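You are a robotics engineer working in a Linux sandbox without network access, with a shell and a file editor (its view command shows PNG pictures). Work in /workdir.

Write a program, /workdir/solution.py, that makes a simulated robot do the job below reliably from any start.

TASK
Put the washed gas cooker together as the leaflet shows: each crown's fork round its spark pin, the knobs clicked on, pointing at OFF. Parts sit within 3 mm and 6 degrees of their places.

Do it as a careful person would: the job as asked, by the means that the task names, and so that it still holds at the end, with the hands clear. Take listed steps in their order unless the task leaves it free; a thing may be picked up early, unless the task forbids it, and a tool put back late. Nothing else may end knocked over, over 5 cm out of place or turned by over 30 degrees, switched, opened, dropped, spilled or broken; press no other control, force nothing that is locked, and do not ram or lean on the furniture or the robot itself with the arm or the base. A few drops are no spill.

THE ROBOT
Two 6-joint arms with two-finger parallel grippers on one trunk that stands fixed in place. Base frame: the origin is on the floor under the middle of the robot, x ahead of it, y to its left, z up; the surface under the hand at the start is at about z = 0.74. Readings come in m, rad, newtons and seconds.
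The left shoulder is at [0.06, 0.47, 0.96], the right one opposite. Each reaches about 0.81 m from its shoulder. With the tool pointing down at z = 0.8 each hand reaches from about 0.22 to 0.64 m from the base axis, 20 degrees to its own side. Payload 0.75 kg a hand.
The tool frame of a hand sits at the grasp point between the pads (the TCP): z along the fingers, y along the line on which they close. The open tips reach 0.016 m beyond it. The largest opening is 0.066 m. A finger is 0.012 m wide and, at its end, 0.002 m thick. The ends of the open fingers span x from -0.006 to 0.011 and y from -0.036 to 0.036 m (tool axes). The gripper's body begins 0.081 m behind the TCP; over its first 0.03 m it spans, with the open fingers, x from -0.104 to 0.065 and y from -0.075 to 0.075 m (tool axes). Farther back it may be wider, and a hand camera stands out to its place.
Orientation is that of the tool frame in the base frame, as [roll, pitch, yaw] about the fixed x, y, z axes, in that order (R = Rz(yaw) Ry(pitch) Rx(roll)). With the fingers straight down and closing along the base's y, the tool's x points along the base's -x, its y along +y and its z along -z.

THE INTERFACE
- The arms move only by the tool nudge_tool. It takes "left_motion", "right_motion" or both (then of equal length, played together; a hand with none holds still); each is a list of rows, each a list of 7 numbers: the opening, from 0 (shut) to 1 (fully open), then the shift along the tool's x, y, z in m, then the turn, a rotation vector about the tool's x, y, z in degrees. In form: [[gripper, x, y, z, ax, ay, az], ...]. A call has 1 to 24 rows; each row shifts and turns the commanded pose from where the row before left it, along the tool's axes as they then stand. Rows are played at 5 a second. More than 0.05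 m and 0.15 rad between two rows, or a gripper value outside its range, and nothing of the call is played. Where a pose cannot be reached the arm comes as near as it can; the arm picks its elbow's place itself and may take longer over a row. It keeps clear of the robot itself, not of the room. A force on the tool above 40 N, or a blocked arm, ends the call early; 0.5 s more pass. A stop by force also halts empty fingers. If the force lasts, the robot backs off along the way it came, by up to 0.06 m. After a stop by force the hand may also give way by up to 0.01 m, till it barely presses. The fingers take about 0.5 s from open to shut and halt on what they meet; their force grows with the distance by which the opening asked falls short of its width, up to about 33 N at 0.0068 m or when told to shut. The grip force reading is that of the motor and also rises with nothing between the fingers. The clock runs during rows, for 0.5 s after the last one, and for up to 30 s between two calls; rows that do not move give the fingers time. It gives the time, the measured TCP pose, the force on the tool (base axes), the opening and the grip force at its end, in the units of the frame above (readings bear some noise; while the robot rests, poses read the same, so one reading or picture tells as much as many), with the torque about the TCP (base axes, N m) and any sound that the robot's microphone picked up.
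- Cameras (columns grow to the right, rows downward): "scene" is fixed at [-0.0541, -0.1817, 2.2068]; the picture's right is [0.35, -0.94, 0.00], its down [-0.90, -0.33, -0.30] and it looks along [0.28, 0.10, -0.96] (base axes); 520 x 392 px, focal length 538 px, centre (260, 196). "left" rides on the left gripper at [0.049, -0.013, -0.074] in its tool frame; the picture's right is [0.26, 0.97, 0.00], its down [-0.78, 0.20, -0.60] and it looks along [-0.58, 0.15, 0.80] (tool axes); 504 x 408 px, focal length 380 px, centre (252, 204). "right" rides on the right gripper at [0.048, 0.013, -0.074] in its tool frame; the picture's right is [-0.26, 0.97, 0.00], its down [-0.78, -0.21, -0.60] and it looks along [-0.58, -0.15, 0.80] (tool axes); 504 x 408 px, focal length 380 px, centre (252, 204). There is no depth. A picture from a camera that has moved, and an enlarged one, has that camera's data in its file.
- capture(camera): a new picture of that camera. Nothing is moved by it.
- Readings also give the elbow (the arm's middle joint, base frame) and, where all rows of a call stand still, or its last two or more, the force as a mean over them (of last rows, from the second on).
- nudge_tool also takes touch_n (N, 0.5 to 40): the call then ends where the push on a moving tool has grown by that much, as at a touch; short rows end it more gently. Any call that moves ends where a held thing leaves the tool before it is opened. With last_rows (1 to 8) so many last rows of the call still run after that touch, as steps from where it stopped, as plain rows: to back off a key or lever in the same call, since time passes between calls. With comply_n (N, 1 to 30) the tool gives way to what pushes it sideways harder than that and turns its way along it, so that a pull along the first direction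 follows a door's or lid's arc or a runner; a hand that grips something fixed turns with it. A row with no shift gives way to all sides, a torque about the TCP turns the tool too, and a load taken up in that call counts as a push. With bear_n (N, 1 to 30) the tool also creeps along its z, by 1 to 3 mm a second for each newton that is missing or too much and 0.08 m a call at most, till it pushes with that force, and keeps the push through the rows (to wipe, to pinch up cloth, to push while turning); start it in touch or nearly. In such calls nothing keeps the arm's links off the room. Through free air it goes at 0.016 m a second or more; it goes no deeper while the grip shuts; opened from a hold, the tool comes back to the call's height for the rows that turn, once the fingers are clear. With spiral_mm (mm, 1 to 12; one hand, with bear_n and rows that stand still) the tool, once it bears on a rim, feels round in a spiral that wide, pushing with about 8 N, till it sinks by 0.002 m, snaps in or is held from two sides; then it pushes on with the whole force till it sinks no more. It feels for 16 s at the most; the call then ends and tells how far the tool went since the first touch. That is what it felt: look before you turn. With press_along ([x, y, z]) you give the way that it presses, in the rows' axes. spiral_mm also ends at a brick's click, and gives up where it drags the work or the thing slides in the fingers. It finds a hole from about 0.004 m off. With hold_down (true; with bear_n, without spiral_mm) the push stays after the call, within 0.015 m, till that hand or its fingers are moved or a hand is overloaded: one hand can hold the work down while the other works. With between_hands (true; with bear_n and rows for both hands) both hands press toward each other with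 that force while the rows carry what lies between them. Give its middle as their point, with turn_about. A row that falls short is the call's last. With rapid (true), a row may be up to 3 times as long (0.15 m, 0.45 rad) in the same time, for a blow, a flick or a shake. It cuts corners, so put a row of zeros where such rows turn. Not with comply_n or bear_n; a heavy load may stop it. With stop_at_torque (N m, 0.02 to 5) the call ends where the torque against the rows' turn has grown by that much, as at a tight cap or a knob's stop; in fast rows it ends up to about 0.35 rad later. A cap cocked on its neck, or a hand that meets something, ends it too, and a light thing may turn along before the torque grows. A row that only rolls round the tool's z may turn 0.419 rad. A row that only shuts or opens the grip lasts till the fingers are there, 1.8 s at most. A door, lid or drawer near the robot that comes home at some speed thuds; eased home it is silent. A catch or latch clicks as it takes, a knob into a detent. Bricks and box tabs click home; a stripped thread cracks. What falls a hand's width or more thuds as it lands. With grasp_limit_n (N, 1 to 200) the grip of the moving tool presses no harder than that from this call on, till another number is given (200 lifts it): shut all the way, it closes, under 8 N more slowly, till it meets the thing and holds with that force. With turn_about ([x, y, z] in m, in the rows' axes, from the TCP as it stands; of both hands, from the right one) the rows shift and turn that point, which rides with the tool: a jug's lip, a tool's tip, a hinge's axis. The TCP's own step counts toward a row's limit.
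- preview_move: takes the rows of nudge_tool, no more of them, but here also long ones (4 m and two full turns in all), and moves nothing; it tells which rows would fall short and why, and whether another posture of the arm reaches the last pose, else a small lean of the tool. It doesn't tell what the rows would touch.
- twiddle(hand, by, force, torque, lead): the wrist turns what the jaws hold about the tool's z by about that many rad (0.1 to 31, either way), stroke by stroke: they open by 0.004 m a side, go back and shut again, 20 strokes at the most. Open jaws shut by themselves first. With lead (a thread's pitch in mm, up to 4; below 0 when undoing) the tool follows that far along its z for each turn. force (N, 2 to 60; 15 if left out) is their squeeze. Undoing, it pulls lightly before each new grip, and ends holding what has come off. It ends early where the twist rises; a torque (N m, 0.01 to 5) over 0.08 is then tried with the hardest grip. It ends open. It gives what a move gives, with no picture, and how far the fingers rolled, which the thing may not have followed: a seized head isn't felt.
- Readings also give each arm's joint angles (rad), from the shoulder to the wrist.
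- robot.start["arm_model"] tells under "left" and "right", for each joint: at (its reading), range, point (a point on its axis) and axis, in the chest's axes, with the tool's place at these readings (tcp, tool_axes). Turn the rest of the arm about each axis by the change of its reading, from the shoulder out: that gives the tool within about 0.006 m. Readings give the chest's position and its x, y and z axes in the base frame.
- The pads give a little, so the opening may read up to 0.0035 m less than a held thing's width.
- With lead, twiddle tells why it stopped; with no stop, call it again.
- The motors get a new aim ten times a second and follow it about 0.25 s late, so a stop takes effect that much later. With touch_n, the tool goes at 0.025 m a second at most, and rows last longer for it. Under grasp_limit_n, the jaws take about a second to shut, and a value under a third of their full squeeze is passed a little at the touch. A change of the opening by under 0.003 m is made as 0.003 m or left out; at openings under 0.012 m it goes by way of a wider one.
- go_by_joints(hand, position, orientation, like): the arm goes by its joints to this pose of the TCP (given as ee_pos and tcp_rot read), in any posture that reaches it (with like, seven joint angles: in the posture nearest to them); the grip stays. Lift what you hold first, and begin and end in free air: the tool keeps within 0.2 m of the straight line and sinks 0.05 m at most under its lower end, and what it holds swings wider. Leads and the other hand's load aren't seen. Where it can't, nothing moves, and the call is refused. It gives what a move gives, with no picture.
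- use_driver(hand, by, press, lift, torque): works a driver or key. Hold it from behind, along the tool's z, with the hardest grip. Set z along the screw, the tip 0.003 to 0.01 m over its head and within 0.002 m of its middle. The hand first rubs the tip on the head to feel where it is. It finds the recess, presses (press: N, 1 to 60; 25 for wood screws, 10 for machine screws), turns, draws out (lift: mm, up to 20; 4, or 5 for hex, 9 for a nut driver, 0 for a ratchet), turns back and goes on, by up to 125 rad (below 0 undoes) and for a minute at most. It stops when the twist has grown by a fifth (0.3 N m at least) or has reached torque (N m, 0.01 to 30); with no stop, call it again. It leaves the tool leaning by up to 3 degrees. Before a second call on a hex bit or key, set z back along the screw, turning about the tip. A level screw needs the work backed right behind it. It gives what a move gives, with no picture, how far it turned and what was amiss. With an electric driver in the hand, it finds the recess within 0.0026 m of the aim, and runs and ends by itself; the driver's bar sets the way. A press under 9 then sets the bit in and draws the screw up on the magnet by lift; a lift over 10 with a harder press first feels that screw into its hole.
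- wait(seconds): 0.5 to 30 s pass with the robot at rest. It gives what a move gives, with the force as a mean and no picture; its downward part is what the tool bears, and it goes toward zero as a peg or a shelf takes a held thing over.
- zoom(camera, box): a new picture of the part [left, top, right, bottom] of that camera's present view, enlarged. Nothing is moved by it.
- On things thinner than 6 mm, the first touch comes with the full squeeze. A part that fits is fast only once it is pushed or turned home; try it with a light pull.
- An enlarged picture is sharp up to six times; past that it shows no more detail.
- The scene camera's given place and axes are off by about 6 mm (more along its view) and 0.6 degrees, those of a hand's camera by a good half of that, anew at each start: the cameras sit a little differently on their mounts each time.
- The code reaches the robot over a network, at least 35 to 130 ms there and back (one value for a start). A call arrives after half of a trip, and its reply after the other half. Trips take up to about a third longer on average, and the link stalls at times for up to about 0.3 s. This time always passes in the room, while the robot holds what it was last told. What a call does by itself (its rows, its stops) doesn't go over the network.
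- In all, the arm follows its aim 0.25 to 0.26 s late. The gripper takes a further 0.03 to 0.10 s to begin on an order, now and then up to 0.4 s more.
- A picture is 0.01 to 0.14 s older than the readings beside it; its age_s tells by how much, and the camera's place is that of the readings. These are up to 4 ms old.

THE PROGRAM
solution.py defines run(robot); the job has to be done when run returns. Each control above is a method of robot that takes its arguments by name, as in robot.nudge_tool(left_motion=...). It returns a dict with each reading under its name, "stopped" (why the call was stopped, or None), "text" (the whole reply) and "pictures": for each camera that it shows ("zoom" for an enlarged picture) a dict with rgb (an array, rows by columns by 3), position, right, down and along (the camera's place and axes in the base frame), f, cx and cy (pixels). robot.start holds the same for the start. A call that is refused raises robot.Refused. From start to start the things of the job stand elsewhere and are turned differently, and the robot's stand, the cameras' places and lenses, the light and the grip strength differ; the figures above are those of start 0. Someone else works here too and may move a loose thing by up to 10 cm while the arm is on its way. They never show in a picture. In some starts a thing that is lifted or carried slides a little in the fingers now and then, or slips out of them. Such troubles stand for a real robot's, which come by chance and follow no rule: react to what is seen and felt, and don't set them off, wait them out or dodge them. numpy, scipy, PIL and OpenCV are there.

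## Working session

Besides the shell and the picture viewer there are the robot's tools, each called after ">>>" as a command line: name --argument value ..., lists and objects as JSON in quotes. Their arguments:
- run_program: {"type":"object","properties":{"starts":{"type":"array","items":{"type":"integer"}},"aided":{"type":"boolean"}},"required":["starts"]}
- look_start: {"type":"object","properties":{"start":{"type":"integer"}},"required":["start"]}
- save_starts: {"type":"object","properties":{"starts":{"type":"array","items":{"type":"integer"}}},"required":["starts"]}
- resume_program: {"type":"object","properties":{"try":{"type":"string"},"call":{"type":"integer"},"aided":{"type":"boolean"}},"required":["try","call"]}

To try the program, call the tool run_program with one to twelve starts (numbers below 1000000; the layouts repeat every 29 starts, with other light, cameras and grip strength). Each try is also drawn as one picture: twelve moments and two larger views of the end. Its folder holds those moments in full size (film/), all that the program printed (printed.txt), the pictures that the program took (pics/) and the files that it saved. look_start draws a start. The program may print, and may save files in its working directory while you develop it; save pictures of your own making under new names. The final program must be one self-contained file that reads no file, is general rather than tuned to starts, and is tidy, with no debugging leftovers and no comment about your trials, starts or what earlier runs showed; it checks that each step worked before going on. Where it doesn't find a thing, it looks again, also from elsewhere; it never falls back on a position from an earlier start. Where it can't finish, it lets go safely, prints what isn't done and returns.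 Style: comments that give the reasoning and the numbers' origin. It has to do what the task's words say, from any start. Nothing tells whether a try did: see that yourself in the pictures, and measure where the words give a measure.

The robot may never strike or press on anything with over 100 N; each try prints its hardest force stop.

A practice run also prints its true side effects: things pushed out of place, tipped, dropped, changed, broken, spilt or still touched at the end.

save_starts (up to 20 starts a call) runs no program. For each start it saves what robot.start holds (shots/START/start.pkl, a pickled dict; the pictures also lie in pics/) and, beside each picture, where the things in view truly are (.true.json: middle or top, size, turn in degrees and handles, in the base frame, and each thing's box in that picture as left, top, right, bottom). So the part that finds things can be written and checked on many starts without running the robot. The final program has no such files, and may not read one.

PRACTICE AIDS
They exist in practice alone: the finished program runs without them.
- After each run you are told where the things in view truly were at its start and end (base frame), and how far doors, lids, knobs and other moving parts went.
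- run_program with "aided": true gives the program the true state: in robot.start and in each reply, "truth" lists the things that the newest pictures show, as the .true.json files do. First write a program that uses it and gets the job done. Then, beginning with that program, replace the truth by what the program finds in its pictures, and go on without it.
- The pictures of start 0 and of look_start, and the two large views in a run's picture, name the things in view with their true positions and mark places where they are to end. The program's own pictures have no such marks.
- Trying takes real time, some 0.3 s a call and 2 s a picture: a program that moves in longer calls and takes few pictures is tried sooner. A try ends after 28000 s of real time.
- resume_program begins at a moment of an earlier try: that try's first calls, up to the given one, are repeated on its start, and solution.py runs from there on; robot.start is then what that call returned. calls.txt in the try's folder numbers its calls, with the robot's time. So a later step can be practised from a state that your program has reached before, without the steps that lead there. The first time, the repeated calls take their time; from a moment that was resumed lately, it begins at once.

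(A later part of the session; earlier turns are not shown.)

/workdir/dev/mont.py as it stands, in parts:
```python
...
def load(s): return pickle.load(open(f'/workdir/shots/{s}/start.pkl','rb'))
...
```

View /workdir/dev/m2.png

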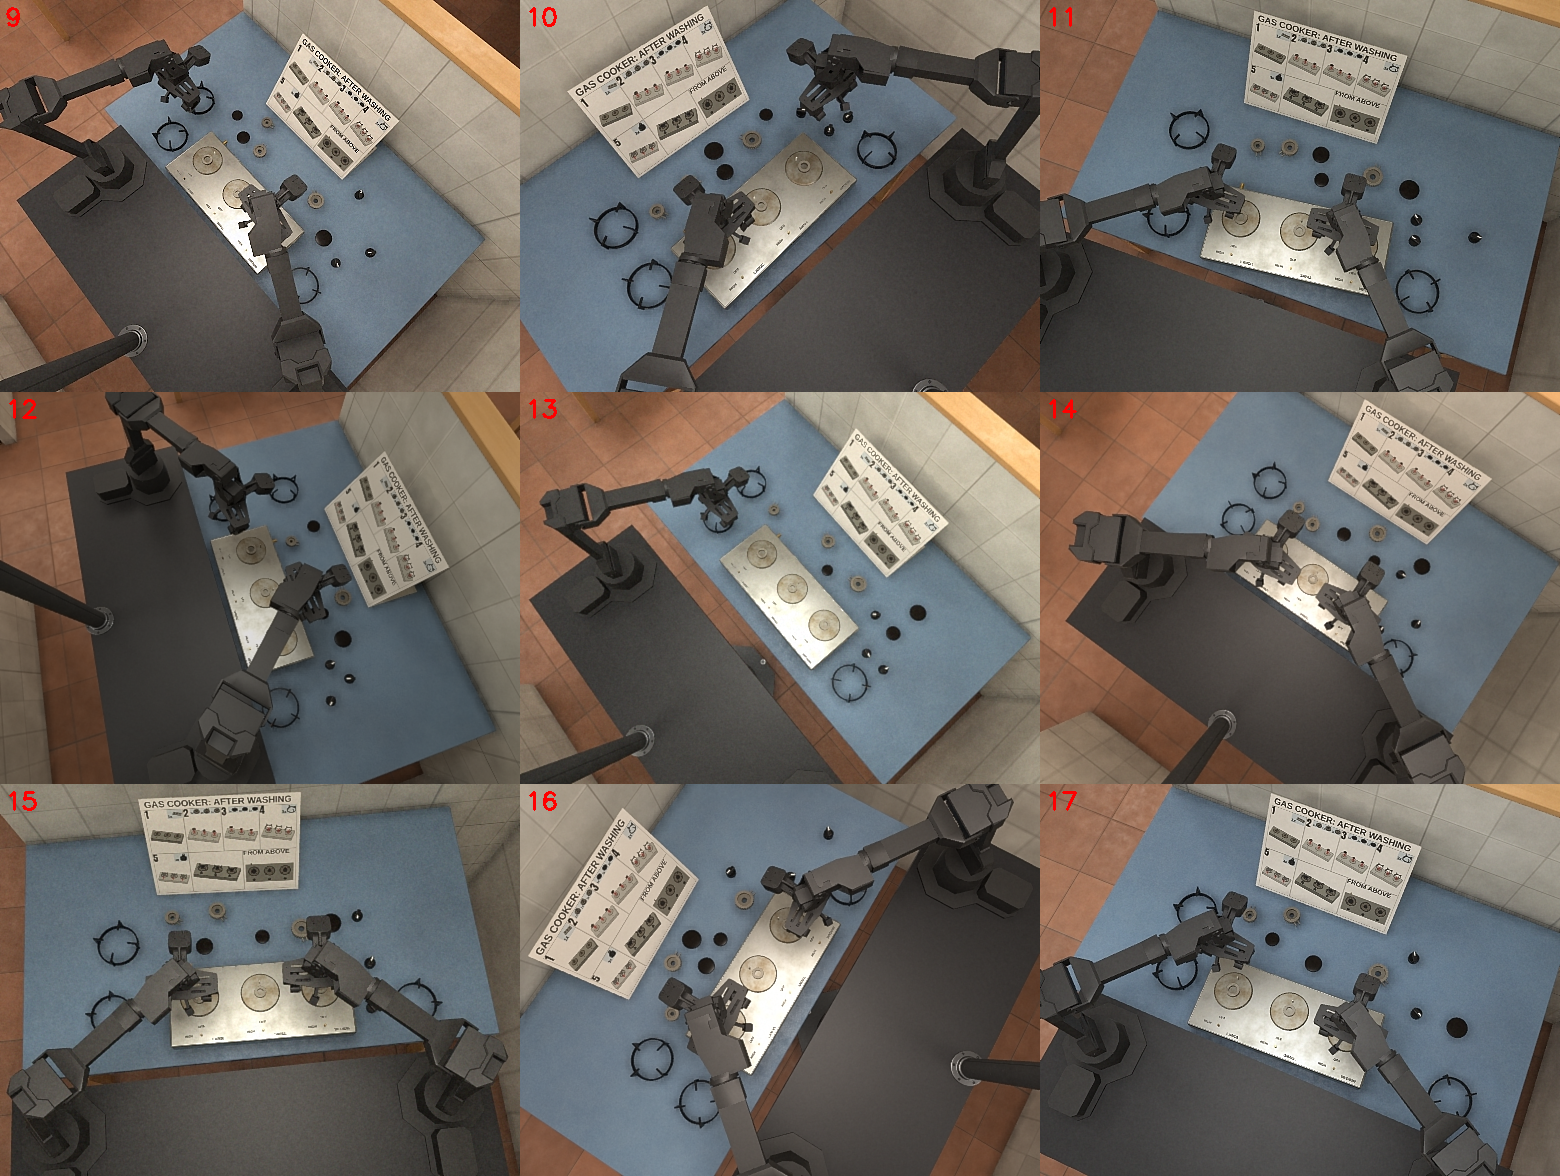

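```bash
cd /workdir; cat > solution.py <<'E'
import numpy as np, cv2, pickle
from scipy.spatial.transform import Rotation as Rot
def pose(r,h): return np.array(r[h+'_ee_pos']), Rot.from_euler('xyz',r[h+'_tcp_rot']).as_matrix()
def down(yaw,pitch=0): return Rot.from_euler('z',yaw,degrees=True).as_matrix()@Rot.from_euler('y',pitch,degrees=True).as_matrix()@np.diag([-1.,1,-1])
def run(robot):
    r=robot.start
    cmd={h:pose(r,h) for h in ('left','right')}
    def move(h,p,R,g=1):
        p0,R0=cmd[h]; p=np.array(p)
        rv=Rot.from_matrix(R0.T@R).as_rotvec()
        n=int(max(1,np.ceil(np.linalg.norm(p-p0)/0.04),np.ceil(np.linalg.norm(rv)/0.14)))
        rows=[];Rc=R0
        for i in range(n):
            rows.append([g,*map(float,Rc.T@(p-p0)/n),*map(float,np.degrees(rv/n))]); Rc=Rc@Rot.from_rotvec(rv/n).as_matrix()
        r=robot.nudge_tool(**{h+'_motion':rows})
        cmd[h]=(p,R)
        q,Q=pose(r,h)
        print(h,'goal',p,'err',np.round(q-p,4),np.round(np.degrees(Rot.from_matrix(Q@R.T).as_rotvec()),2),r['stopped'],list(r['pictures']) if 'pictures' in r else None)
        return r
    r=move('left',[0.35,0.35,1.05],down(0))
    print(r['text']); print(r.keys())
    r=move('right',[0.35,-0.35,1.05],down(0))
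    r=robot.capture(camera='scene'); print(r['text'], r.keys())
    r=robot.zoom(camera='scene',box=[245,0,425,125]); print(r['text'],{k:(v if k!='rgb' else v.shape) for k,v in r['pictures']['zoom'].items()})
    r=robot.zoom(camera='scene',box=[145,135,345,270])
    r=robot.zoom(camera='scene',box=[255,10,340,70])
    r=robot.zoom(camera='scene',box=[330,20,415,80])
    r=robot.zoom(camera='scene',box=[250,45,335,105])
    r=robot.zoom(camera='scene',box=[325,60,410,120])
    move('right',[0.48,-0.05,1.0],down(0,-20))
    r=robot.capture(camera='right')
    r=robot.zoom(camera='right',box=[126,150,378,354])
    move('right',[0.35,0.0,0.9],down(0))
    r=robot.capture(camera='right')
    move('right',[0.28,0.0,0.88],down(0))
    r=robot.capture(camera='right')
    r=robot.zoom(camera='right',box=[150,20,350,180])
    move('right',[0.544,-0.109,0.88],down(0))
    move('right',[0.544,-0.109,0.81],down(0))
    r=robot.capture(camera='right')
    r=robot.zoom(camera='right',box=[150,50,350,210])
    move('right',[0.556,-0.315,0.81],down(0))
    r=robot.capture(camera='right')
    r=robot.zoom(camera='right',box=[180,70,320,190])
    move('right',[0.485,-0.363,0.81],down(0))
    r=robot.capture(camera='right')
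    move('right',[0.33,-0.402,0.86],down(0))
    r=robot.capture(camera='right')
    for i in range(4):
        r=robot.nudge_tool(right_motion=[[1,0,0,0,0,0,0]]); print(r['right_ee_pos'],r['time'])
    print(robot.preview_move(right_motion=[[1,0,0,0,0,0,90],[1,0,0,0,0,0,90],[1,0,0,0,0,0,90]])['text'])
    print(robot.preview_move(right_motion=[[1,0,0,0,0,0,-90],[1,0,0,0,0,0,-90],[1,0,0,0,0,0,-90]]))
E
```

```text
(no output)
```

>>> run_program --starts '[0]' --aided true

```text
start 0: the program ran to its end; ended at 22 s after 34 calls; force stops 0; side effects: none; picture: runs/003_start0/film.png
truly, at the start (base frame, m): table-top gas cooker middle [0.358, 0.0, 0.781], turned -90.0 degrees; large flame crown middle [0.544, -0.109, 0.75], turned -22.0 degrees; large flame cap middle [0.485, -0.363, 0.746], turned 89.0 degrees; round pot support middle [0.346, 0.387, 0.763], turned 28.0 degrees; small flame crown middle [0.551, 0.121, 0.75], turned -80.0 degrees; small flame cap middle [0.601, -0.247, 0.746], turned -162.0 degrees; round pot support middle [0.531, 0.388, 0.763], turned -135.0 degrees; medium flame crown middle [0.611, -0.009, 0.75], turned 31.0 degrees; medium flame cap middle [0.651, 0.092, 0.746], turned -85.0 degrees; round pot support middle [0.319, -0.402, 0.763], turned 3.0 degrees; gas knob middle [0.612, -0.384, 0.753], turned -3.0 degrees; gas knob middle [0.415, -0.566, 0.753], turned 19.0 degrees; gas knob middle [0.556, -0.315, 0.753], turned 49.0 degrees
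truly, at the end (base frame, m): table-top gas cooker middle [0.358, 0.0, 0.781], turned -90.0 degrees; large flame crown middle [0.544, -0.109, 0.75], turned -22.0 degrees; large flame cap middle [0.485, -0.363, 0.746], turned 89.0 degrees; round pot support middle [0.346, 0.387, 0.763], turned 28.0 degrees; small flame crown middle [0.551, 0.121, 0.75], turned -80.0 degrees; small flame cap middle [0.601, -0.247, 0.746], turned -162.0 degrees; round pot support middle [0.531, 0.388, 0.763], turned -135.0 degrees; medium flame crown middle [0.611, -0.009, 0.75], turned 31.0 degrees; medium flame cap middle [0.651, 0.092, 0.746], turned -85.0 degrees; round pot support middle [0.319, -0.402, 0.763], turned 3.0 degrees; gas knob middle [0.612, -0.384, 0.753], turned -3.0 degrees; gas knob middle [0.415, -0.566, 0.753], turned 19.0 degrees; gas knob middle [0.556, -0.315, 0.753], turned 49.0 degrees
0.3083, -0.3919, 0.856] 21.7
right hand would fall short: row 2, 3 (row 2: joint 6 at its end (1 is at the shoulder); short by 0.002 m and 0.332 rad; another posture of the arm reaches the last pose)
{'stopped': None, 'text': 'right hand would fall short: row 3 (row 3: joint 6 at its end (1 is at the shoulder); short by 0.002 m and 1.344 rad; another posture of the arm reaches the last pose)', 'right hand would fall short': 'row 3 (row 3: joint 6 at its end (1 is at the shoulder); short by 0.002 m and 1.344 rad; another posture of the arm reaches the last pose)', 'truth': [{'name': 'table-top gas cooker', 'centre': [0.358, 0.0, 0.781], 'size': [0.5, 0.236, 0.083], 'yaw': -90.0, 'tilt': 0, 'foot_top_z': [0.74, 0.823]}, {'name': 'large flame crown', 'centre': [0.544, -0.109, 0.75], 'size': [0.058, 0.069, 0.021], 'yaw': -22.0, 'tilt': 0, 'foot_top_z': [0.74, 0.761]}, {'name': 'large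 flame cap', 'centre': [0.485, -0.363, 0.746], 'size': [0.059, 0.059, 0.011], 'yaw': 89.0, 'tilt': 0, 'foot_top_z': [0.74, 0.751]}, {'name': 'round pot support', 'centre': [0.346, 0.387, 0.763], 'size': [0.119, 0.119, 0.046], 'yaw': 28.0, 'tilt': 0, 'foot_top_z': [0.74, 0.786]}, {'name': 'small flame crown', 'centre': [0.551, 0.121, 0.75], 'size': [0.042, 0.053, 0.021], 'yaw': -80.0, 'tilt': 0, 'foot_top_z': [0.74, 0.761]}, {'name': 'small flame cap', 'centre': [0.601, -0.247, 0.746], 'size': [0.043, 0.043, 0.011], 'yaw': -162.0, 'tilt': 0, 'foot_top_z': [0.74, 0.751]}, {'name': 'round pot support', 'centre': [0.531, 0.388, 0.763], 'size': [0.119, 0.119, 0.046], 'yaw': -135.0, 'tilt': 0, 'foot_top_z': [0.74, 0.786]}, {'name': 'medium flame crown', 'centre': [0.611, -0.009, 0.75], 'size': [0.05, 0.061, 0.021], 'yaw': 31.0, 'tilt': 0, 'foot_top_z': [0.74, 0.761]}, {'name': 'medium flame cap', 'centre': [0.651, 0.092, 0.746], 'size': [0.051, 0.051, 0.011], 'yaw': -85.0, 'tilt': 0, 'foot_top_z': [0.74, 0.751]}, {'name': 'round pot support', 'centre': [0.319, -0.402, 0.763], 'size': [0.119, 0.119, 0.046], 'yaw': 3.0, 'tilt': 0, 'foot_top_z': [0.74, 0.786]}, {'name': 'gas knob', 'centre': [0.612, -0.384, 0.753], 'size': [0.032, 0.032, 0.026], 'yaw': -3.0, 'tilt': 0, 'foot_top_z': [0.74, 0.766]}, {'name': 'gas knob', 'centre': [0.415, -0.566, 0.753], 'size': [0.032, 0.032, 0.026], 'yaw': 19.0, 'tilt': 0, 'foot_top_z': [0.74, 0.766]}, {'name': 'gas knob', 'centre': [0.556, -0.315, 0.753], 'size': [0.032, 0.032, 0.026], 'yaw': 49.0, 'tilt': 0, 'foot_top_z': [0.74, 0.766]}], 'pictures': {}}
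```

```bash
cd /workdir/runs/003_start0; ls . pics film; cut -c1-300 printed.txt | head -60; cat calls.txt | cut -c1-150| head -40
```

```text
.:
calls.txt
film
film.png
pics
printed.txt
solution.py

film:
00_0s.png
01_0s.png
02_4s.png
03_4s.png
04_10s.png
05_10s.png
06_15s.png
07_15s.png
08_21s.png
09_21s.png
10_22s.png
11_22s.png

pics:
000_left.json
000_left.png
000_right.json
000_right.png
000_scene.json
000_scene.png
003_scene.json
003_scene.png
004_zoom.json
004_zoom.png
005_zoom.json
005_zoom.png
006_zoom.json
006_zoom.png
007_zoom.json
007_zoom.png
008_zoom.json
008_zoom.png
009_zoom.json
009_zoom.png
011_right.json
011_right.png
012_zoom.json
012_zoom.png
014_right.json
014_right.png
017_right.json
017_right.png
018_zoom.json
018_zoom.png
021_right.json
021_right.png
022_zoom.json
022_zoom.png
025_right.json
025_right.png
026_zoom.json
026_zoom.png
028_right.json
028_right.png
030_right.json
030_right.png
left goal [0.35 0.35 1.05] err [-0.0002 -0.0017 -0.0039] [-0.21  0.52 -0.09] None []
time: 1.8
left_ee_pos: [0.3498, 0.3483, 1.0461]
left_tcp_rot: [-3.138, -0.009, 3.14]
left_contact_force: [9.6, -4.8, 2.8]
left_moment: [-0.05, -0.28, 0.05]
left_width: 0.0659
left_grasp_force: 0.0
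left_joint angles: [0.393, -0.143, 0.0, 1.778, 0.007, 1.513, 0.389]
left_elbow: [0.075, 0.4639, 1.2652]
right_ee_pos: [0.3247, -0.1419, 1.0187]
right_tcp_rot: [-3.131, -0.005, -3.141]
right_contact_force: [0.6, 1.5, 0.7]
right_moment: [0.1, 0.03, -0.01]
right_width: 0.0659
right_grasp_force: 0.0
right_joint angles: [0.892, 0.225, 0.0, 1.415, -0.002, 1.513, 0.892]
right_elbow: [0.138, -0.3731, 1.2388]
left joints allow a turn about the tool's z of: [3.316, -2.618]
chest position: [0.0, -0.0, 0.9599]
chest axes: [[1.0, 0.0, 0.0], [0.0, 1.0, 0.0], [0.0, 0.0, 1.0]]
dict_keys(['stopped', 'text', 'time', 'left_ee_pos', 'left_tcp_rot', 'left_contact_force', 'left_moment', 'left_width', 'left_grasp_force', 'left_joint angles', 'left_elbow', 'right_ee_pos', 'right_tcp_rot', 'right_contact_force', 'right_moment', 'right_width', 'right_grasp_force', 'right_joint angl
right goal [ 0.35 -0.35  1.05] err [ 0.0022  0.0019 -0.0031] [0.09 0.63 0.21] None []
taken dict_keys(['stopped', 'text', 'taken', 'truth', 'pictures'])
2.89 times; it has an f, cx and cy of its own {'position': array([-0.0541, -0.1817,  2.2068]), 'right': array([ 0.3493, -0.937 ,  0.    ]), 'down': array([-0.8952, -0.3337, -0.2955]), 'along': array([ 0.2769,  0.1032, -0.9554]), 'f': 1555.7, 'cx': 43.3, 'cy': 566.2, 'age_s': 0.102, 'rgb': (392, 520,
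right goal [ 0.48 -0.05  1.  ] err [ 0.0017 -0.0013  0.0015] [ 0.19  0.23 -0.14] None []
right goal [0.35 0.   0.9 ] err [0.0033 0.0013 0.0078] [ 0.49 -0.63 -0.09] None []
right goal [0.28 0.   0.88] err [ 0.0012 -0.0004 -0.0158] [-1.58  0.69 -0.08] None []
right goal [ 0.544 -0.109  0.88 ] err [-0.022   0.0072 -0.0119] [-0.6   1.38 -0.2 ] None []
right goal [ 0.544 -0.109  0.81 ] err [-0.0202  0.0083  0.0043] [ 0.49 -0.   -0.21] None []
right goal [ 0.556 -0.315  0.81 ] err [-0.0276  0.0091 -0.0149] [-0.03  2.12 -0.09] None []
right goal [ 0.485 -0.363  0.81 ] err [-0.0249  0.0109 -0.012 ] [0.32 1.72 0.03] None []
right goal [ 0.33  -0.402  0.86 ] err [-0.0187  0.0104 -0.0039] [ 0.72  0.4  -0.03] None []
[0.3089, -0.3917, 0.8562] 19.3
[0.3087, -0.3917, 0.8562] 20.1
[0.3085, -0.3917, 0.8562] 20.9
[0.3083, -0.3919, 0.856] 21.7
right hand would fall short: row 2, 3 (row 2: joint 6 at its end (1 is at the shoulder); short by 0.002 m and 0.332 rad; another posture of the arm reaches the last pose)
{'stopped': None, 'text': 'right hand would fall short: row 3 (row 3: joint 6 at its end (1 is at the shoulder); short by 0.002 m and 1.344 rad; another posture of the arm reaches the last pose)', 'right hand would fall short': 'row 3 (row 3: joint 6 at its end (1 is at the shoulder); short by 0.002
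1 1.8 s nudge_tool
2 3.6 s nudge_tool
3 3.7 s capture
4 3.8 s zoom
5 3.9 s zoom
6 4.0 s zoom
7 4.1 s zoom
8 4.2 s zoom
9 4.3 s zoom
10 6.7 s nudge_tool
11 6.8 s capture
12 6.9 s zoom
13 8.5 s nudge_tool
14 8.6 s capture
15 9.7 s nudge_tool
16 9.8 s capture
17 9.9 s zoom
18 12.2 s nudge_tool
19 13.3 s nudge_tool
20 13.4 s capture
21 13.5 s zoom
22 15.3 s nudge_tool
23 15.4 s capture
24 15.5 s zoom
25 16.7 s nudge_tool
26 16.8 s capture
27 18.4 s nudge_tool
28 18.5 s capture
29 19.3 s nudge_tool
30 20.1 s nudge_tool
31 20.9 s nudge_tool
32 21.7 s nudge_tool
33 21.8 s preview_move
34 21.9 s preview_move
```

```bash
cd /workdir; cat > dev/tile.py <<'E'
import sys,cv2,numpy as np
out=sys.argv[1]; nc=int(sys.argv[2]); fs=sys.argv[3:]
ims=[cv2.imread(f) for f in fs]
H=max(i.shape[0] for i in ims);W=max(i.shape[1] for i in ims)
t=[]
for f,i in zip(fs,ims):
    c=np.zeros((H,W,3),np.uint8);c[:i.shape[0],:i.shape[1]]=i
    cv2.putText(c,f.split('/')[-1][:-4],(5,15),0,0.5,(0,0,255),1);t.append(c)
while len(t)%nc:t.append(t[0]*0)
cv2.imwrite(out,np.vstack([np.hstack(t[i:i+nc]) for i in range(0,len(t),nc)]))
E
cd runs/003_start0/pics; python3 /workdir/dev/tile.py /workdir/dev/a.png 3 00[4-9]_zoom.png;  python3 /workdir/dev/tile.py /workdir/dev/b.png 3 01*.png 02*.png 03*.png
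```

```text
(no output)
```

View /workdir/dev/a.png

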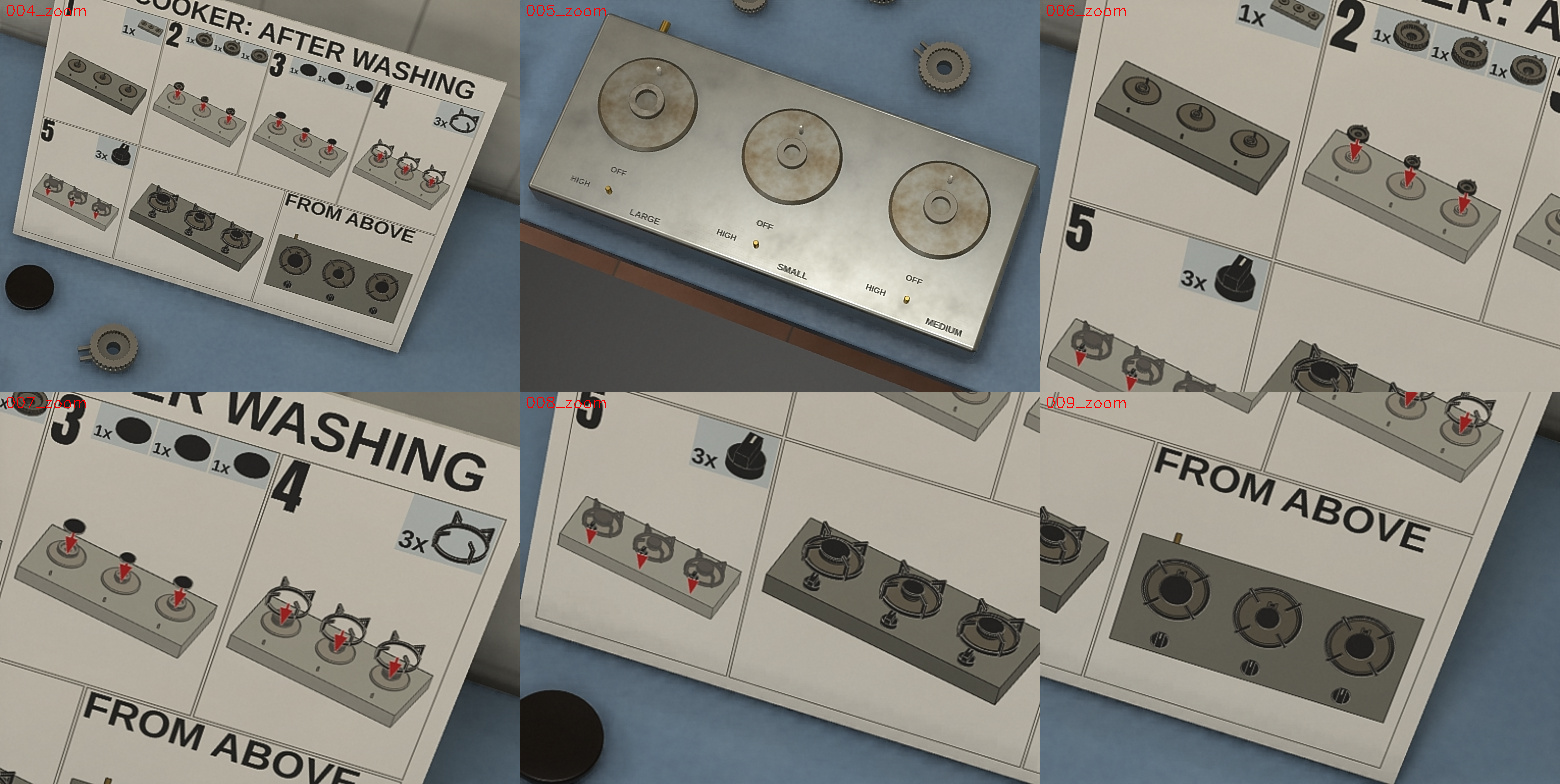

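View /workdir/dev/b.png

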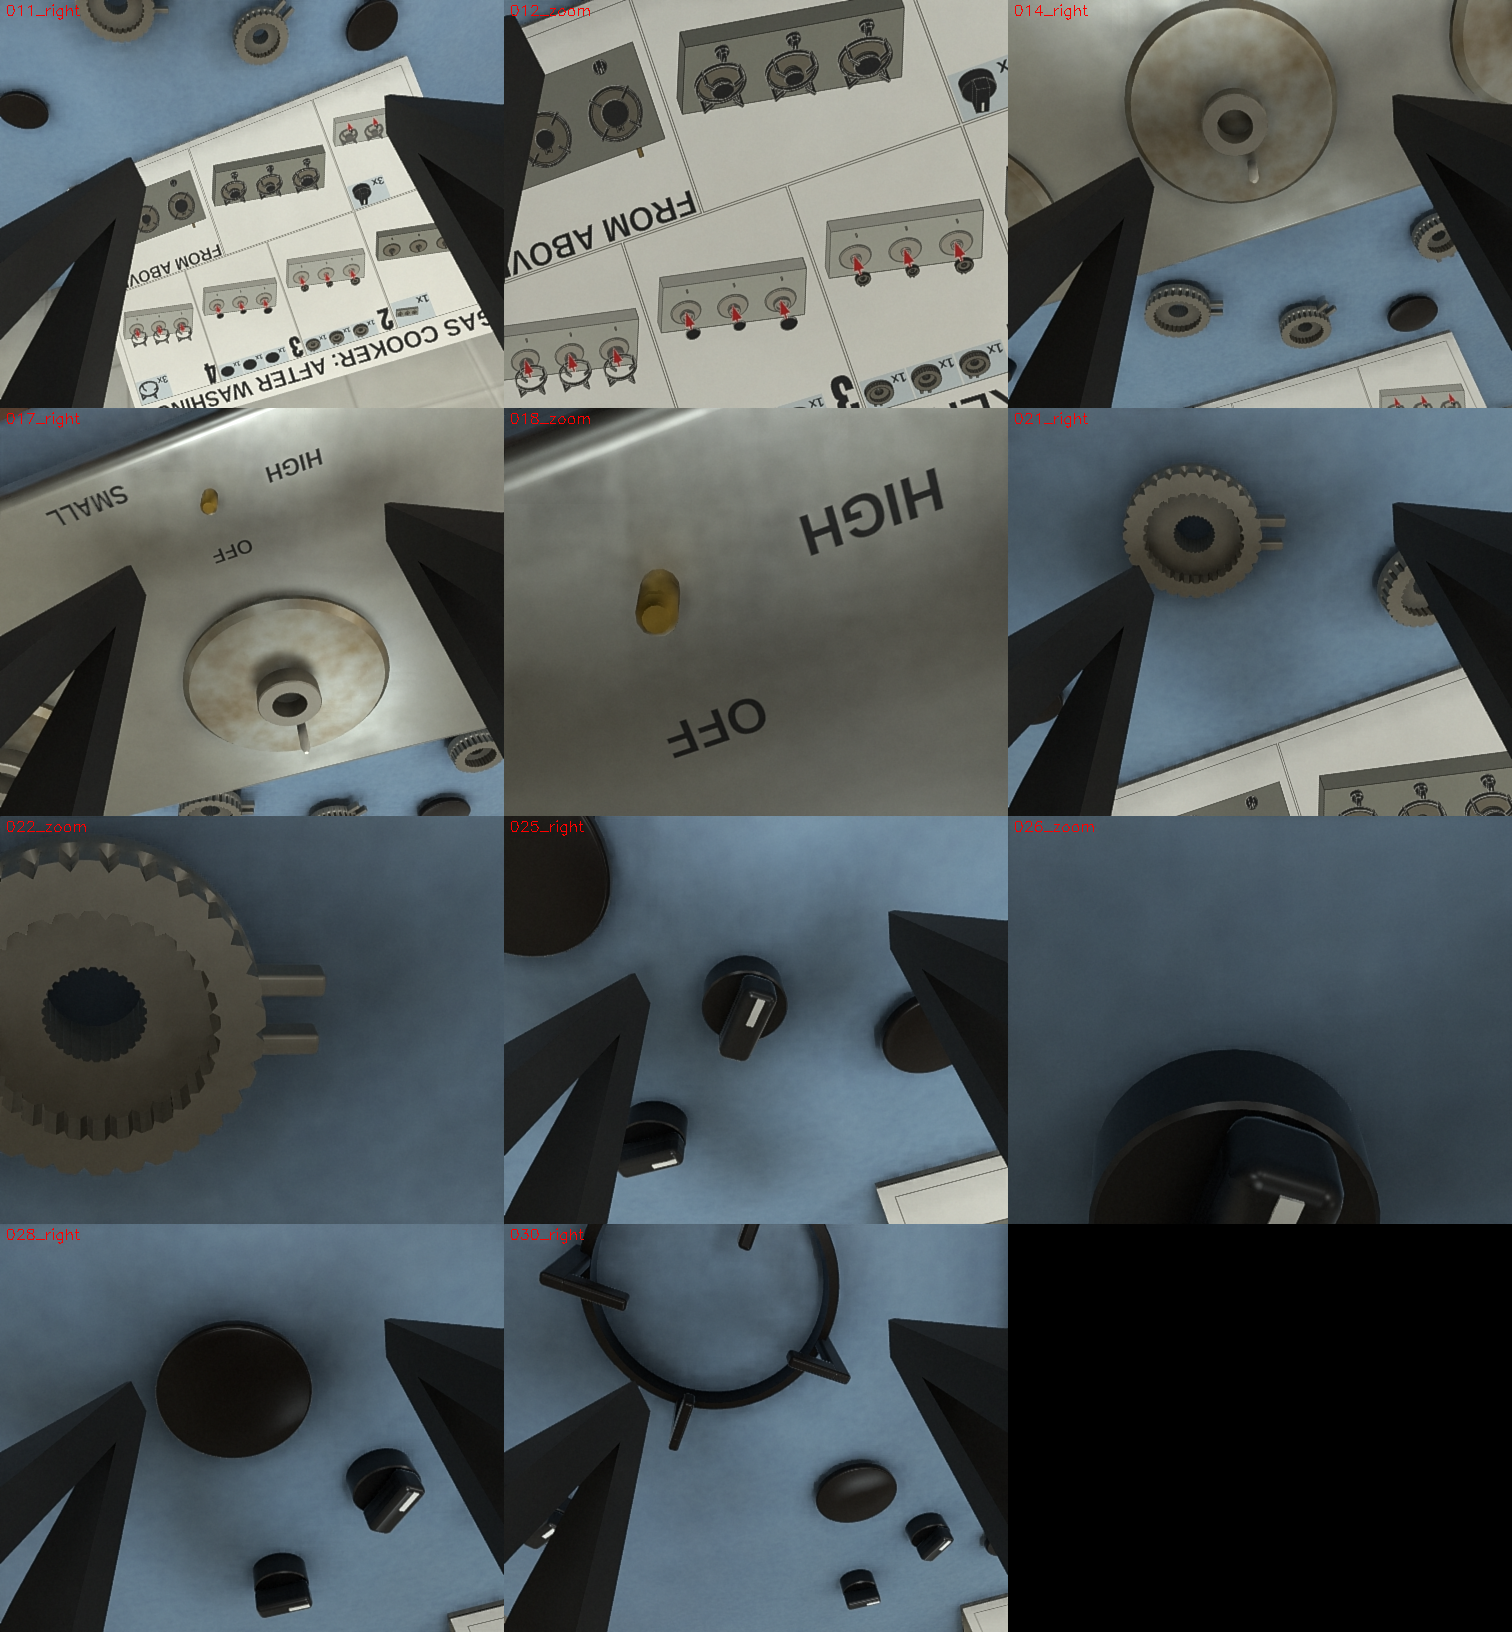

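```bash
cd /workdir; cat > dev/kin.py <<'E'
import numpy as np, cv2, pickle, time
from scipy.spatial.transform import Rotation as Rot
SH={'left':np.array([0.06,0.47,0.96]),'right':np.array([0.06,-0.47,0.96])}
SG={'left':-1,'right':1}
def rx(a): c,s=np.cos(a),np.sin(a); return np.array([[1,0,0],[0,c,-s],[0,s,c]])
def ry(a): c,s=np.cos(a),np.sin(a); return np.array([[c,0,s],[0,1,0],[-s,0,c]])
def rz(a): c,s=np.cos(a),np.sin(a); return np.array([[c,-s,0],[s,c,0],[0,0,1]])
def T(R=np.eye(3),p=(0,0,0)):
    M=np.eye(4);M[:3,:3]=R;M[:3,3]=p;return M
def inv(M): return T(M[:3,:3].T,-M[:3,:3].T@M[:3,3])
def fk(h,q):
    s=SG[h]
    R=rz(s*q[0])@ry(q[1]); p=SH[h]+R@[0.06,0,0.3]
    R=R@ry(q[2]); p=p+R@[0,0,0.3]
    R=R@rz(s*q[3])@ry(q[4])@rz(s*q[5])
    return T(R,p+R@[0,0,0.1998])
def ik(h,M):
    s=SG[h]; w=M[:3,3]-0.1998*M[:3,2]-SH[h]
    az=np.arctan2(w[1],w[0]); r=np.hypot(w[0],w[1]); d=np.linalg.norm(w)
    a=np.hypot(.06,.3); o=np.arctan2(.06,.3)
    c=(d*d-a*a-.09)/(2*a*.3)
    if abs(c)>1: return None
    b=np.arccos(c)
    q1=np.arctan2(r,w[2])-np.arctan2(.3*np.sin(b),a+.3*c)-o
    q2=b+o
    W=(rz(az)@ry(q1+q2)).T@M[:3,:3]
    q4=np.arccos(np.clip(W[2,2],-1,1)); q3=np.arctan2(W[1,2],W[0,2]); q5=np.arctan2(W[2,1],-W[2,0])
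    return np.array([s*az,q1,q2,s*q3,q4,s*q5])
def pose(r,h): return T(Rot.from_euler('xyz',r[h+'_tcp_rot']).as_matrix(),r[h+'_ee_pos'])
def joints(r,h): return np.array(r[h+'_joint angles'])[[0,1,3,4,5,6]]
DOWN=np.diag([-1.,1,-1])
def down(p,yaw=0,tilt=0,az=None):
    yaw,tilt=np.radians([yaw,tilt]); az=yaw if az is None else np.radians(az)
    return T(rz(az)@ry(-tilt)@rz(yaw-az)@DOWN,p)
def row(A,B,g):
    D=inv(A)@B
    return [float(g),*map(float,D[:3,3]),*map(float,np.degrees(Rot.from_matrix(D[:3,:3]).as_rotvec()))]
class Dev:
    def __init__(s,robot):
        s.robot=robot; s.r=robot.start; s.cmd={h:pose(s.r,h) for h in SH}; s.g={h:1 for h in SH}; s.log=[]; s.shots=[]
    def move(s,h,M,g=None,step=0.04,hold=0,**kw):
        if g is not None: s.g[h]=g
        A=s.cmd[h]; qa,qb=ik(h,A),ik(h,M)
        assert qb is not None,('unreach',M)
        n=1
        while True:
            P=[fk(h,qa+(qb-qa)*i/n) for i in range(n+1)]
            rows=[row(a,b,s.g[h]) for a,b in zip(P,P[1:])]
            if all(np.linalg.norm(w[1:4])<step and np.linalg.norm(w[4:])<8.2 for w in rows): break
            n+=1
        rows+=[[s.g[h],0,0,0,0,0,0]]*hold
        for i in range(0,len(rows),24):
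            s.r=s.robot.nudge_tool(**{h+'_motion':rows[i:i+24]},**kw)
        s.cmd[h]=M
        s.log.append(dict(h=h,cmd=M,r={k:v for k,v in s.r.items() if k not in('pictures',)}))
        if s.r['stopped']: print('STOPPED',s.r['stopped'])
        return s.r
    def shot(s,cam,box=None,tag=''):
        r=s.robot.capture(camera=cam) if box is None else s.robot.zoom(camera=cam,box=[float(b) for b in box])
        p=list(r['pictures'].values())[0]
        s.shots.append(dict(cam=cam,pic=p,tag=tag,r={k:v for k,v in s.r.items() if k!='pictures'},truth=r.get('truth'),cmd=dict(s.cmd)))
        return p
    def save(s): pickle.dump((s.log,s.shots),open('log.pkl','wb'))
def proj(p,X):
    d=np.asarray(X)-p['position']; z=d@p['along']
    return np.stack([p['cx']+p['f']*(d@p['right'])/z,p['cy']+p['f']*(d@p['down'])/z],-1)
E
cat > dev/t1.py <<'E'
import sys; sys.path.insert(0,'dev')
from kin import *
for s in range(29):
    d=pickle.load(open(f'shots/{s}/start.pkl','rb'))
    o=[]
    for h in SH:
        m=d['arm_model'][h]; q=np.array(m['at'])[[0,1,3,4,5,6]]
        M=fk(h,q); P=pose(d,h)
        p=d['pictures'][h]; C=T(np.array([p['right'],p['down'],p['along']]).T,p['position']); X=inv(P)@C
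        if s<3: print(np.round(M[:3,3]-P[:3,3],4),np.round(Rot.from_matrix(M[:3,:3].T@P[:3,:3]).as_rotvec(),3),np.round(ik(h,M)-q,4),np.round(M[:3,3]-m['tcp'],4))
        o+=[np.round(X[:3,3]*1000,1),np.round(np.degrees(Rot.from_matrix(X[:3,:3]).as_euler('xyz')),1),p['f']]
    p=d['pictures']['scene']
    print(s,*o,np.round(p['position'],2),p['f'],p['rgb'].shape[:2],d['pictures']['left']['rgb'].shape[:2])
E
python3 dev/t1.py
```

```text
[-0.     -0.0004 -0.0002] [ 0.001 -0.    -0.   ] [-0. -0.  0. -0. -0. -0.] [ 2.000e-04 -4.000e-04  9.599e-01]
[ 0.0003  0.0005 -0.0002] [ 0.001 -0.002  0.001] [ 0. -0.  0. -0.  0.  0.] [2.000e-04 3.000e-04 9.598e-01]
0 [ 48.5 -13.8 -73.7] [-36.7   0.1  75.1] 379.9 [ 48.   12.5 -73.7] [-3.660e+01  1.000e-01  1.047e+02] 379.9 [-0.05 -0.18  2.21] 538.5 (392, 520) (408, 504)
[ 0.0001 -0.0003  0.0001] [ 0.001 -0.001 -0.001] [ 0. -0.  0.  0. -0. -0.] [ 2.000e-04 -3.000e-04  9.599e-01]
[ 0.0002  0.0006 -0.0002] [-0.    -0.001  0.   ] [ 0. -0.  0. -0.  0.  0.] [1.000e-04 3.000e-04 9.598e-01]
1 [ 48.8 -12.5 -73.9] [-36.6   0.1  75.2] 379.9 [ 48.6  13.4 -73.7] [-36.6   0.  104.9] 379.9 [0.25 0.1  1.92] 455.5 (392, 520) (408, 504)
[ 0.0001 -0.0004 -0.0001] [ 0.001 -0.001 -0.001] [ 0. -0.  0.  0. -0.  0.] [ 1.000e-04 -3.000e-04  9.598e-01]
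[ 0.0002  0.0003 -0.0002] [-0.001 -0.     0.   ] [ 0.  0. -0.  0.  0.  0.] [3.000e-04 3.000e-04 9.599e-01]
2 [ 48.7 -13.7 -74. ] [-36.6   0.1  75.2] 379.9 [ 48.8  12.3 -73.7] [-36.6   0.  104.9] 379.9 [ 0.22 -0.11  1.89] 361.4 (392, 520) (408, 504)
3 [ 49.1 -13.  -73.9] [-36.6   0.1  75.3] 379.9 [ 49.4  12.7 -73.8] [-36.6   0.  104.9] 379.9 [ 0.24 -0.58  1.64] 344.2 (392, 520) (408, 504)
4 [ 48.2 -13.1 -74. ] [-36.6  -0.   75.2] 379.9 [ 48.5  12.9 -73.9] [-3.660e+01 -1.000e-01  1.049e+02] 379.9 [0.19 0.04 1.91] 385.1 (392, 520) (408, 504)
5 [ 48.  -13.  -73.8] [-36.7   0.1  75.1] 379.9 [ 48.2  12.7 -73.8] [-36.7  -0.  104.8] 379.9 [ 0.2  -0.06  1.88] 460.0 (392, 520) (408, 504)
6 [ 48.8 -12.4 -73.8] [-36.8  -0.1  75.2] 379.9 [ 48.5  13.1 -73.9] [-36.7  -0.  104.8] 379.9 [0.18 0.35 1.82] 419.1 (392, 520) (408, 504)
7 [ 47.9 -13.  -73.8] [-36.7  -0.   75.2] 379.9 [ 48.1  12.9 -73.6] [-36.7   0.  104.9] 379.9 [ 0.21 -0.01  1.94] 420.0 (392, 520) (408, 504)
8 [ 48.  -12.6 -73.9] [-36.5   0.   75.2] 379.9 [ 48.4  13.1 -73.6] [-3.660e+01 -1.000e-01  1.048e+02] 379.9 [0.27 0.23 1.86] 398.9 (392, 520) (408, 504)
9 [ 49.  -12.3 -73.8] [-36.7  -0.1  75.2] 379.9 [ 49.1  13.1 -74. ] [-3.680e+01 -1.000e-01  1.048e+02] 379.9 [ 0.17 -0.12  1.87] 323.6 (392, 520) (408, 504)
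10 [ 48.7 -12.5 -73.9] [-36.7   0.1  75.1] 379.9 [ 48.9  13.6 -73.9] [-3.660e+01  1.000e-01  1.048e+02] 379.9 [0.11 0.18 1.79] 386.7 (392, 520) (408, 504)
11 [ 48.6 -13.1 -73.8] [-36.7  -0.   75.3] 379.9 [ 48.2  12.5 -73.8] [-3.670e+01  1.000e-01  1.049e+02] 379.9 [ 0.11 -0.19  2.24] 538.5 (392, 520) (408, 504)
12 [ 48.9 -13.3 -73.8] [-36.6  -0.2  75.1] 379.9 [ 48.6  12.4 -73.6] [-3.660e+01 -1.000e-01  1.049e+02] 379.9 [ 0.2  -0.37  1.82] 314.6 (392, 520) (408, 504)
13 [ 48.8 -13.3 -73.9] [-36.7   0.   75.2] 379.9 [ 48.8  12.7 -73.8] [-36.6   0.  104.9] 379.9 [ 0.24 -0.15  1.99] 356.7 (392, 520) (408, 504)
14 [ 48.9 -13.4 -73.9] [-36.6   0.   75.2] 379.9 [ 48.5  12.3 -73.6] [-3.660e+01  1.000e-01  1.048e+02] 379.9 [ 0.2  -0.01  1.86] 320.9 (392, 520) (408, 504)
15 [ 49.1 -12.5 -73.9] [-36.7   0.   75.2] 379.9 [ 48.8  12.8 -73.9] [-3.660e+01  1.000e-01  1.048e+02] 379.9 [ 0.03 -0.02  2.22] 538.5 (392, 520) (408, 504)
16 [ 48.9 -12.6 -73.9] [-36.5   0.1  75.1] 379.9 [ 49.   13.3 -73.5] [-36.5   0.  104.8] 379.9 [0.23 0.21 1.87] 386.6 (392, 520) (408, 504)
17 [ 49.2 -12.8 -74. ] [-36.6  -0.1  75.2] 379.9 [ 48.8  12.9 -73.6] [-3.660e+01 -1.000e-01  1.049e+02] 379.9 [ 0.04 -0.09  2.23] 538.5 (392, 520) (408, 504)
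18 [ 47.8 -12.4 -73.4] [-36.5  -0.1  75.2] 379.9 [ 48.4  13.2 -73.8] [-36.5  -0.  104.9] 379.9 [ 0.18 -0.23  1.84] 300.8 (392, 520) (408, 504)
19 [ 48.1 -13.1 -73.7] [-36.7   0.   75.2] 379.9 [ 48.2  12.9 -73.6] [-36.7   0.  104.9] 379.9 [ 0.22 -0.41  1.85] 353.8 (392, 520) (408, 504)
20 [ 48.7 -12.4 -73.7] [-36.6   0.   75.2] 379.9 [ 48.9  13.3 -73.7] [-36.7  -0.  104.9] 379.9 [0.22 0.24 1.83] 366.7 (392, 520) (408, 504)
21 [ 49.1 -13.6 -74.2] [-36.7   0.   75.2] 379.9 [ 48.5  12.5 -74. ] [-36.7   0.  104.8] 379.9 [ 0.2  -0.09  1.9 ] 427.7 (392, 520) (408, 504)
22 [ 47.9 -13.1 -73.7] [-36.6   0.   75.1] 379.9 [ 48.2  12.6 -74. ] [-36.6  -0.  104.7] 379.9 [ 0.12 -0.1   2.22] 517.2 (392, 520) (408, 504)
23 [ 49.2 -12.9 -73.6] [-36.6   0.1  75.3] 379.9 [ 49.3  12.9 -73.7] [-3.660e+01  1.000e-01  1.049e+02] 379.9 [ 0.24 -0.07  1.87] 411.0 (392, 520) (408, 504)
24 [ 48.9 -12.6 -73.6] [-36.7   0.1  75.2] 379.9 [ 49.   13.1 -73.8] [-36.6   0.  104.8] 379.9 [0.17 0.15 1.87] 329.4 (392, 520) (408, 504)
25 [ 48.  -12.8 -73.9] [-36.7   0.1  75.1] 379.9 [ 48.2  13.2 -74. ] [-3.670e+01  1.000e-01  1.047e+02] 379.9 [ 0.03 -0.15  2.25] 538.5 (392, 520) (408, 504)
26 [ 48.3 -13.5 -73.9] [-36.6  -0.   75.3] 379.9 [ 48.3  12.5 -73.7] [-36.6   0.  104.9] 379.9 [ 0.27 -0.22  1.85] 354.8 (392, 520) (408, 504)
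27 [ 49.  -12.9 -73.6] [-36.7  -0.   75.1] 379.9 [ 48.7  12.8 -73.6] [-36.6   0.  104.9] 379.9 [-0.04  0.03  2.16] 538.5 (392, 520) (408, 504)
28 [ 48.4 -13.3 -74. ] [-36.6  -0.   75.3] 379.9 [ 48.3  12.6 -73.7] [-3.660e+01 -1.000e-01  1.049e+02] 379.9 [0.29 0.04 1.87] 420.1 (392, 520) (408, 504)
```

```bash
cd /workdir; cat > dev/e2.py <<'E'
def run(robot):
    D=Dev(robot); rng=np.random.default_rng(0)
    D.move('left',down([0.3,0.45,1.0],0)); D.move('right',down([0.3,-0.45,1.0],0))
    D.shot('scene',tag='all')
    p=D.shot('scene',[145,130,345,281],'cooker')
    for y in(0.16,0,-0.16):
        u,v=proj(robot.start['pictures']['scene'],[0.35,y,0.8])
        D.shot('scene',[u-48,v-36,u+48,v+36],'burner')
    for h,sg in(('right',-1),('left',1)):
        for (x,y,z,yaw,tilt) in [(0.33,0.16,0.98,0,-15),(0.33,0.16,0.90,0,-10),(0.30,0.16,0.88,0,0),(0.38,0.16,0.87,0,0),(0.38,0.16,0.87,-60,0),(0.38,0.16,0.87,-120,0),(0.38,0.16,0.87,60,0),
              (0.33,0.0,0.98,0,-15),(0.33,0.0,0.90,-30,0),(0.30,0.0,0.88,0,0),(0.38,0.0,0.87,0,0),(0.38,0.0,0.87,-60,0),(0.36,0.05,0.95,-60,20),(0.36,0.22,0.87,-90,40),(0.25,0.16,0.85,0,35)]:
            D.move(h,down([x,y*sg,z],yaw*sg,tilt),hold=2); D.shot(h,tag='cooker')
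        for base in [down([0.38,0.16*sg,0.88],0),down([0.38,0.0,0.88],0)]:
            q=ik(h,base); D.move(h,base)
            for i in range(25):
                q2=q+rng.normal(size=6)*[.012,.012,.02,.03,.03,.03]*rng.choice([0.5,1])
                D.move(h,fk(h,q2))
                if i%3==0: D.shot(h,tag='jit')
        D.move(h,down([0.3,0.45*sg,1.0],0))
    h='right'
    D.move(h,down([0.50,-0.19,0.85],60,40)); D.move(h,down([0.50,-0.19,0.785],60,45)); D.shot(h,tag='side')
    D.move(h,down([0.50,-0.19,0.85],60,40)); D.move(h,down([0.46,-0.45,0.85],60,40)); D.move(h,down([0.46,-0.45,0.785],60,45)); D.shot(h,tag='side')
    D.move(h,down([0.46,-0.45,0.9],60,40));D.move(h,down([0.27,-0.52,0.9],60,0));D.move(h,down([0.27,-0.52,0.80],60,30)); D.shot(h,tag='side')
    D.move(h,down([0.3,-0.45,1.0],0))
    D.save()
E
cat dev/kin.py dev/e2.py > solution.py
```

```text
(no output)
```

>>> run_program --starts '[0]'

```text
start 0: the program crashed; ended at 25 s after 21 calls; force stops 0; side effects: none; picture: runs/004_start0/film.png
truly, at the start (base frame, m): table-top gas cooker middle [0.358, 0.0, 0.781], turned -90.0 degrees; large flame crown middle [0.544, -0.109, 0.75], turned -22.0 degrees; large flame cap middle [0.485, -0.363, 0.746], turned 89.0 degrees; round pot support middle [0.346, 0.387, 0.763], turned 28.0 degrees; small flame crown middle [0.551, 0.121, 0.75], turned -80.0 degrees; small flame cap middle [0.601, -0.247, 0.746], turned -162.0 degrees; round pot support middle [0.531, 0.388, 0.763], turned -135.0 degrees; medium flame crown middle [0.611, -0.009, 0.75], turned 31.0 degrees; medium flame cap middle [0.651, 0.092, 0.746], turned -85.0 degrees; round pot support middle [0.319, -0.402, 0.763], turned 3.0 degrees; gas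 knob middle [0.612, -0.384, 0.753], turned -3.0 degrees; gas knob middle [0.415, -0.566, 0.753], turned 19.0 degrees; gas knob middle [0.556, -0.315, 0.753], turned 49.0 degrees
truly, at the end (base frame, m): table-top gas cooker middle [0.358, 0.0, 0.781], turned -90.0 degrees; large flame crown middle [0.544, -0.109, 0.75], turned -22.0 degrees; large flame cap middle [0.485, -0.363, 0.746], turned 89.0 degrees; round pot support middle [0.346, 0.387, 0.763], turned 28.0 degrees; small flame crown middle [0.551, 0.121, 0.75], turned -80.0 degrees; small flame cap middle [0.601, -0.247, 0.746], turned -162.0 degrees; round pot support middle [0.531, 0.388, 0.763], turned -135.0 degrees; medium flame crown middle [0.611, -0.009, 0.75], turned 31.0 degrees; medium flame cap middle [0.651, 0.092, 0.746], turned -85.0 degrees; round pot support middle [0.319, -0.402, 0.763], turned 3.0 degrees; gas knob middle [0.612, -0.384, 0.753], turned -3.0 degrees; gas knob middle [0.415, -0.566, 0.753], turned 19.0 degrees; gas knob middle [0.556, -0.315, 0.753], turned 49.0 degrees; leaflet middle [0.808, -0.074, 0.873], turned -88.0 degrees
Traceback (most recent call last):
  File "solution.py", line 78, in run
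    D.move(h,down([x,y*sg,z],yaw*sg,tilt),hold=2); D.shot(h,tag='cooker')
    ~~~~~~^^^^^^^^^^^^^^^^^^^^^^^^^^^^^^^^^^^^^^^
  File "solution.py", line 44, in move
    assert qb is not None,('unreach',M)
           ^^^^^^^^^^^^^^
AssertionError: ('unreach', array([[-0.96592583,  0.        , -0.25881905,  0.33      ],
       [ 0.        ,  1.        ,  0.        , -0.        ],
       [ 0.25881905,  0.        , -0.96592583,  0.98      ],
       [ 0.        ,  0.        ,  0.        ,  1.        ]]))
```

```bash
cd /workdir; sed -i "s/assert qb is not None,('unreach',M)/if qb is None: print('unreachable',M[:3,3]); return None/" dev/kin.py; sed -i "s/(0.33,0.0,0.98,0,-15)/(0.33,0.03,0.97,-30,-10)/" dev/e2.py; cat dev/kin.py dev/e2.py > solution.py
```

```text
(no output)
```

>>> run_program --starts '[0]' --aided true

```text
start 0: the program ran to its end; ended at 202 s after 221 calls; force stops 0; side effects: none; picture: runs/005_start0/film.png
truly, at the start (base frame, m): table-top gas cooker middle [0.358, 0.0, 0.781], turned -90.0 degrees; large flame crown middle [0.544, -0.109, 0.75], turned -22.0 degrees; large flame cap middle [0.485, -0.363, 0.746], turned 89.0 degrees; round pot support middle [0.346, 0.387, 0.763], turned 28.0 degrees; small flame crown middle [0.551, 0.121, 0.75], turned -80.0 degrees; small flame cap middle [0.601, -0.247, 0.746], turned -162.0 degrees; round pot support middle [0.531, 0.388, 0.763], turned -135.0 degrees; medium flame crown middle [0.611, -0.009, 0.75], turned 31.0 degrees; medium flame cap middle [0.651, 0.092, 0.746], turned -85.0 degrees; round pot support middle [0.319, -0.402, 0.763], turned 3.0 degrees; gas knob middle [0.612, -0.384, 0.753], turned -3.0 degrees; gas knob middle [0.415, -0.566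, 0.753], turned 19.0 degrees; gas knob middle [0.556, -0.315, 0.753], turned 49.0 degrees
truly, at the end (base frame, m): table-top gas cooker middle [0.358, 0.0, 0.781], turned -90.0 degrees; large flame crown middle [0.544, -0.109, 0.75], turned -22.0 degrees; large flame cap middle [0.485, -0.363, 0.746], turned 89.0 degrees; round pot support middle [0.346, 0.387, 0.763], turned 28.0 degrees; small flame crown middle [0.551, 0.121, 0.75], turned -80.0 degrees; small flame cap middle [0.601, -0.247, 0.746], turned -162.0 degrees; round pot support middle [0.531, 0.388, 0.763], turned -135.0 degrees; medium flame crown middle [0.611, -0.009, 0.75], turned 31.0 degrees; medium flame cap middle [0.651, 0.092, 0.746], turned -85.0 degrees; round pot support middle [0.319, -0.402, 0.763], turned 3.0 degrees; gas knob middle [0.612, -0.384, 0.753], turned -3.0 degrees; gas knob middle [0.415, -0.566, 0.753], turned 19.0 degrees; gas knob middle [0.556, -0.315, 0.753], turned 49.0 degrees
```

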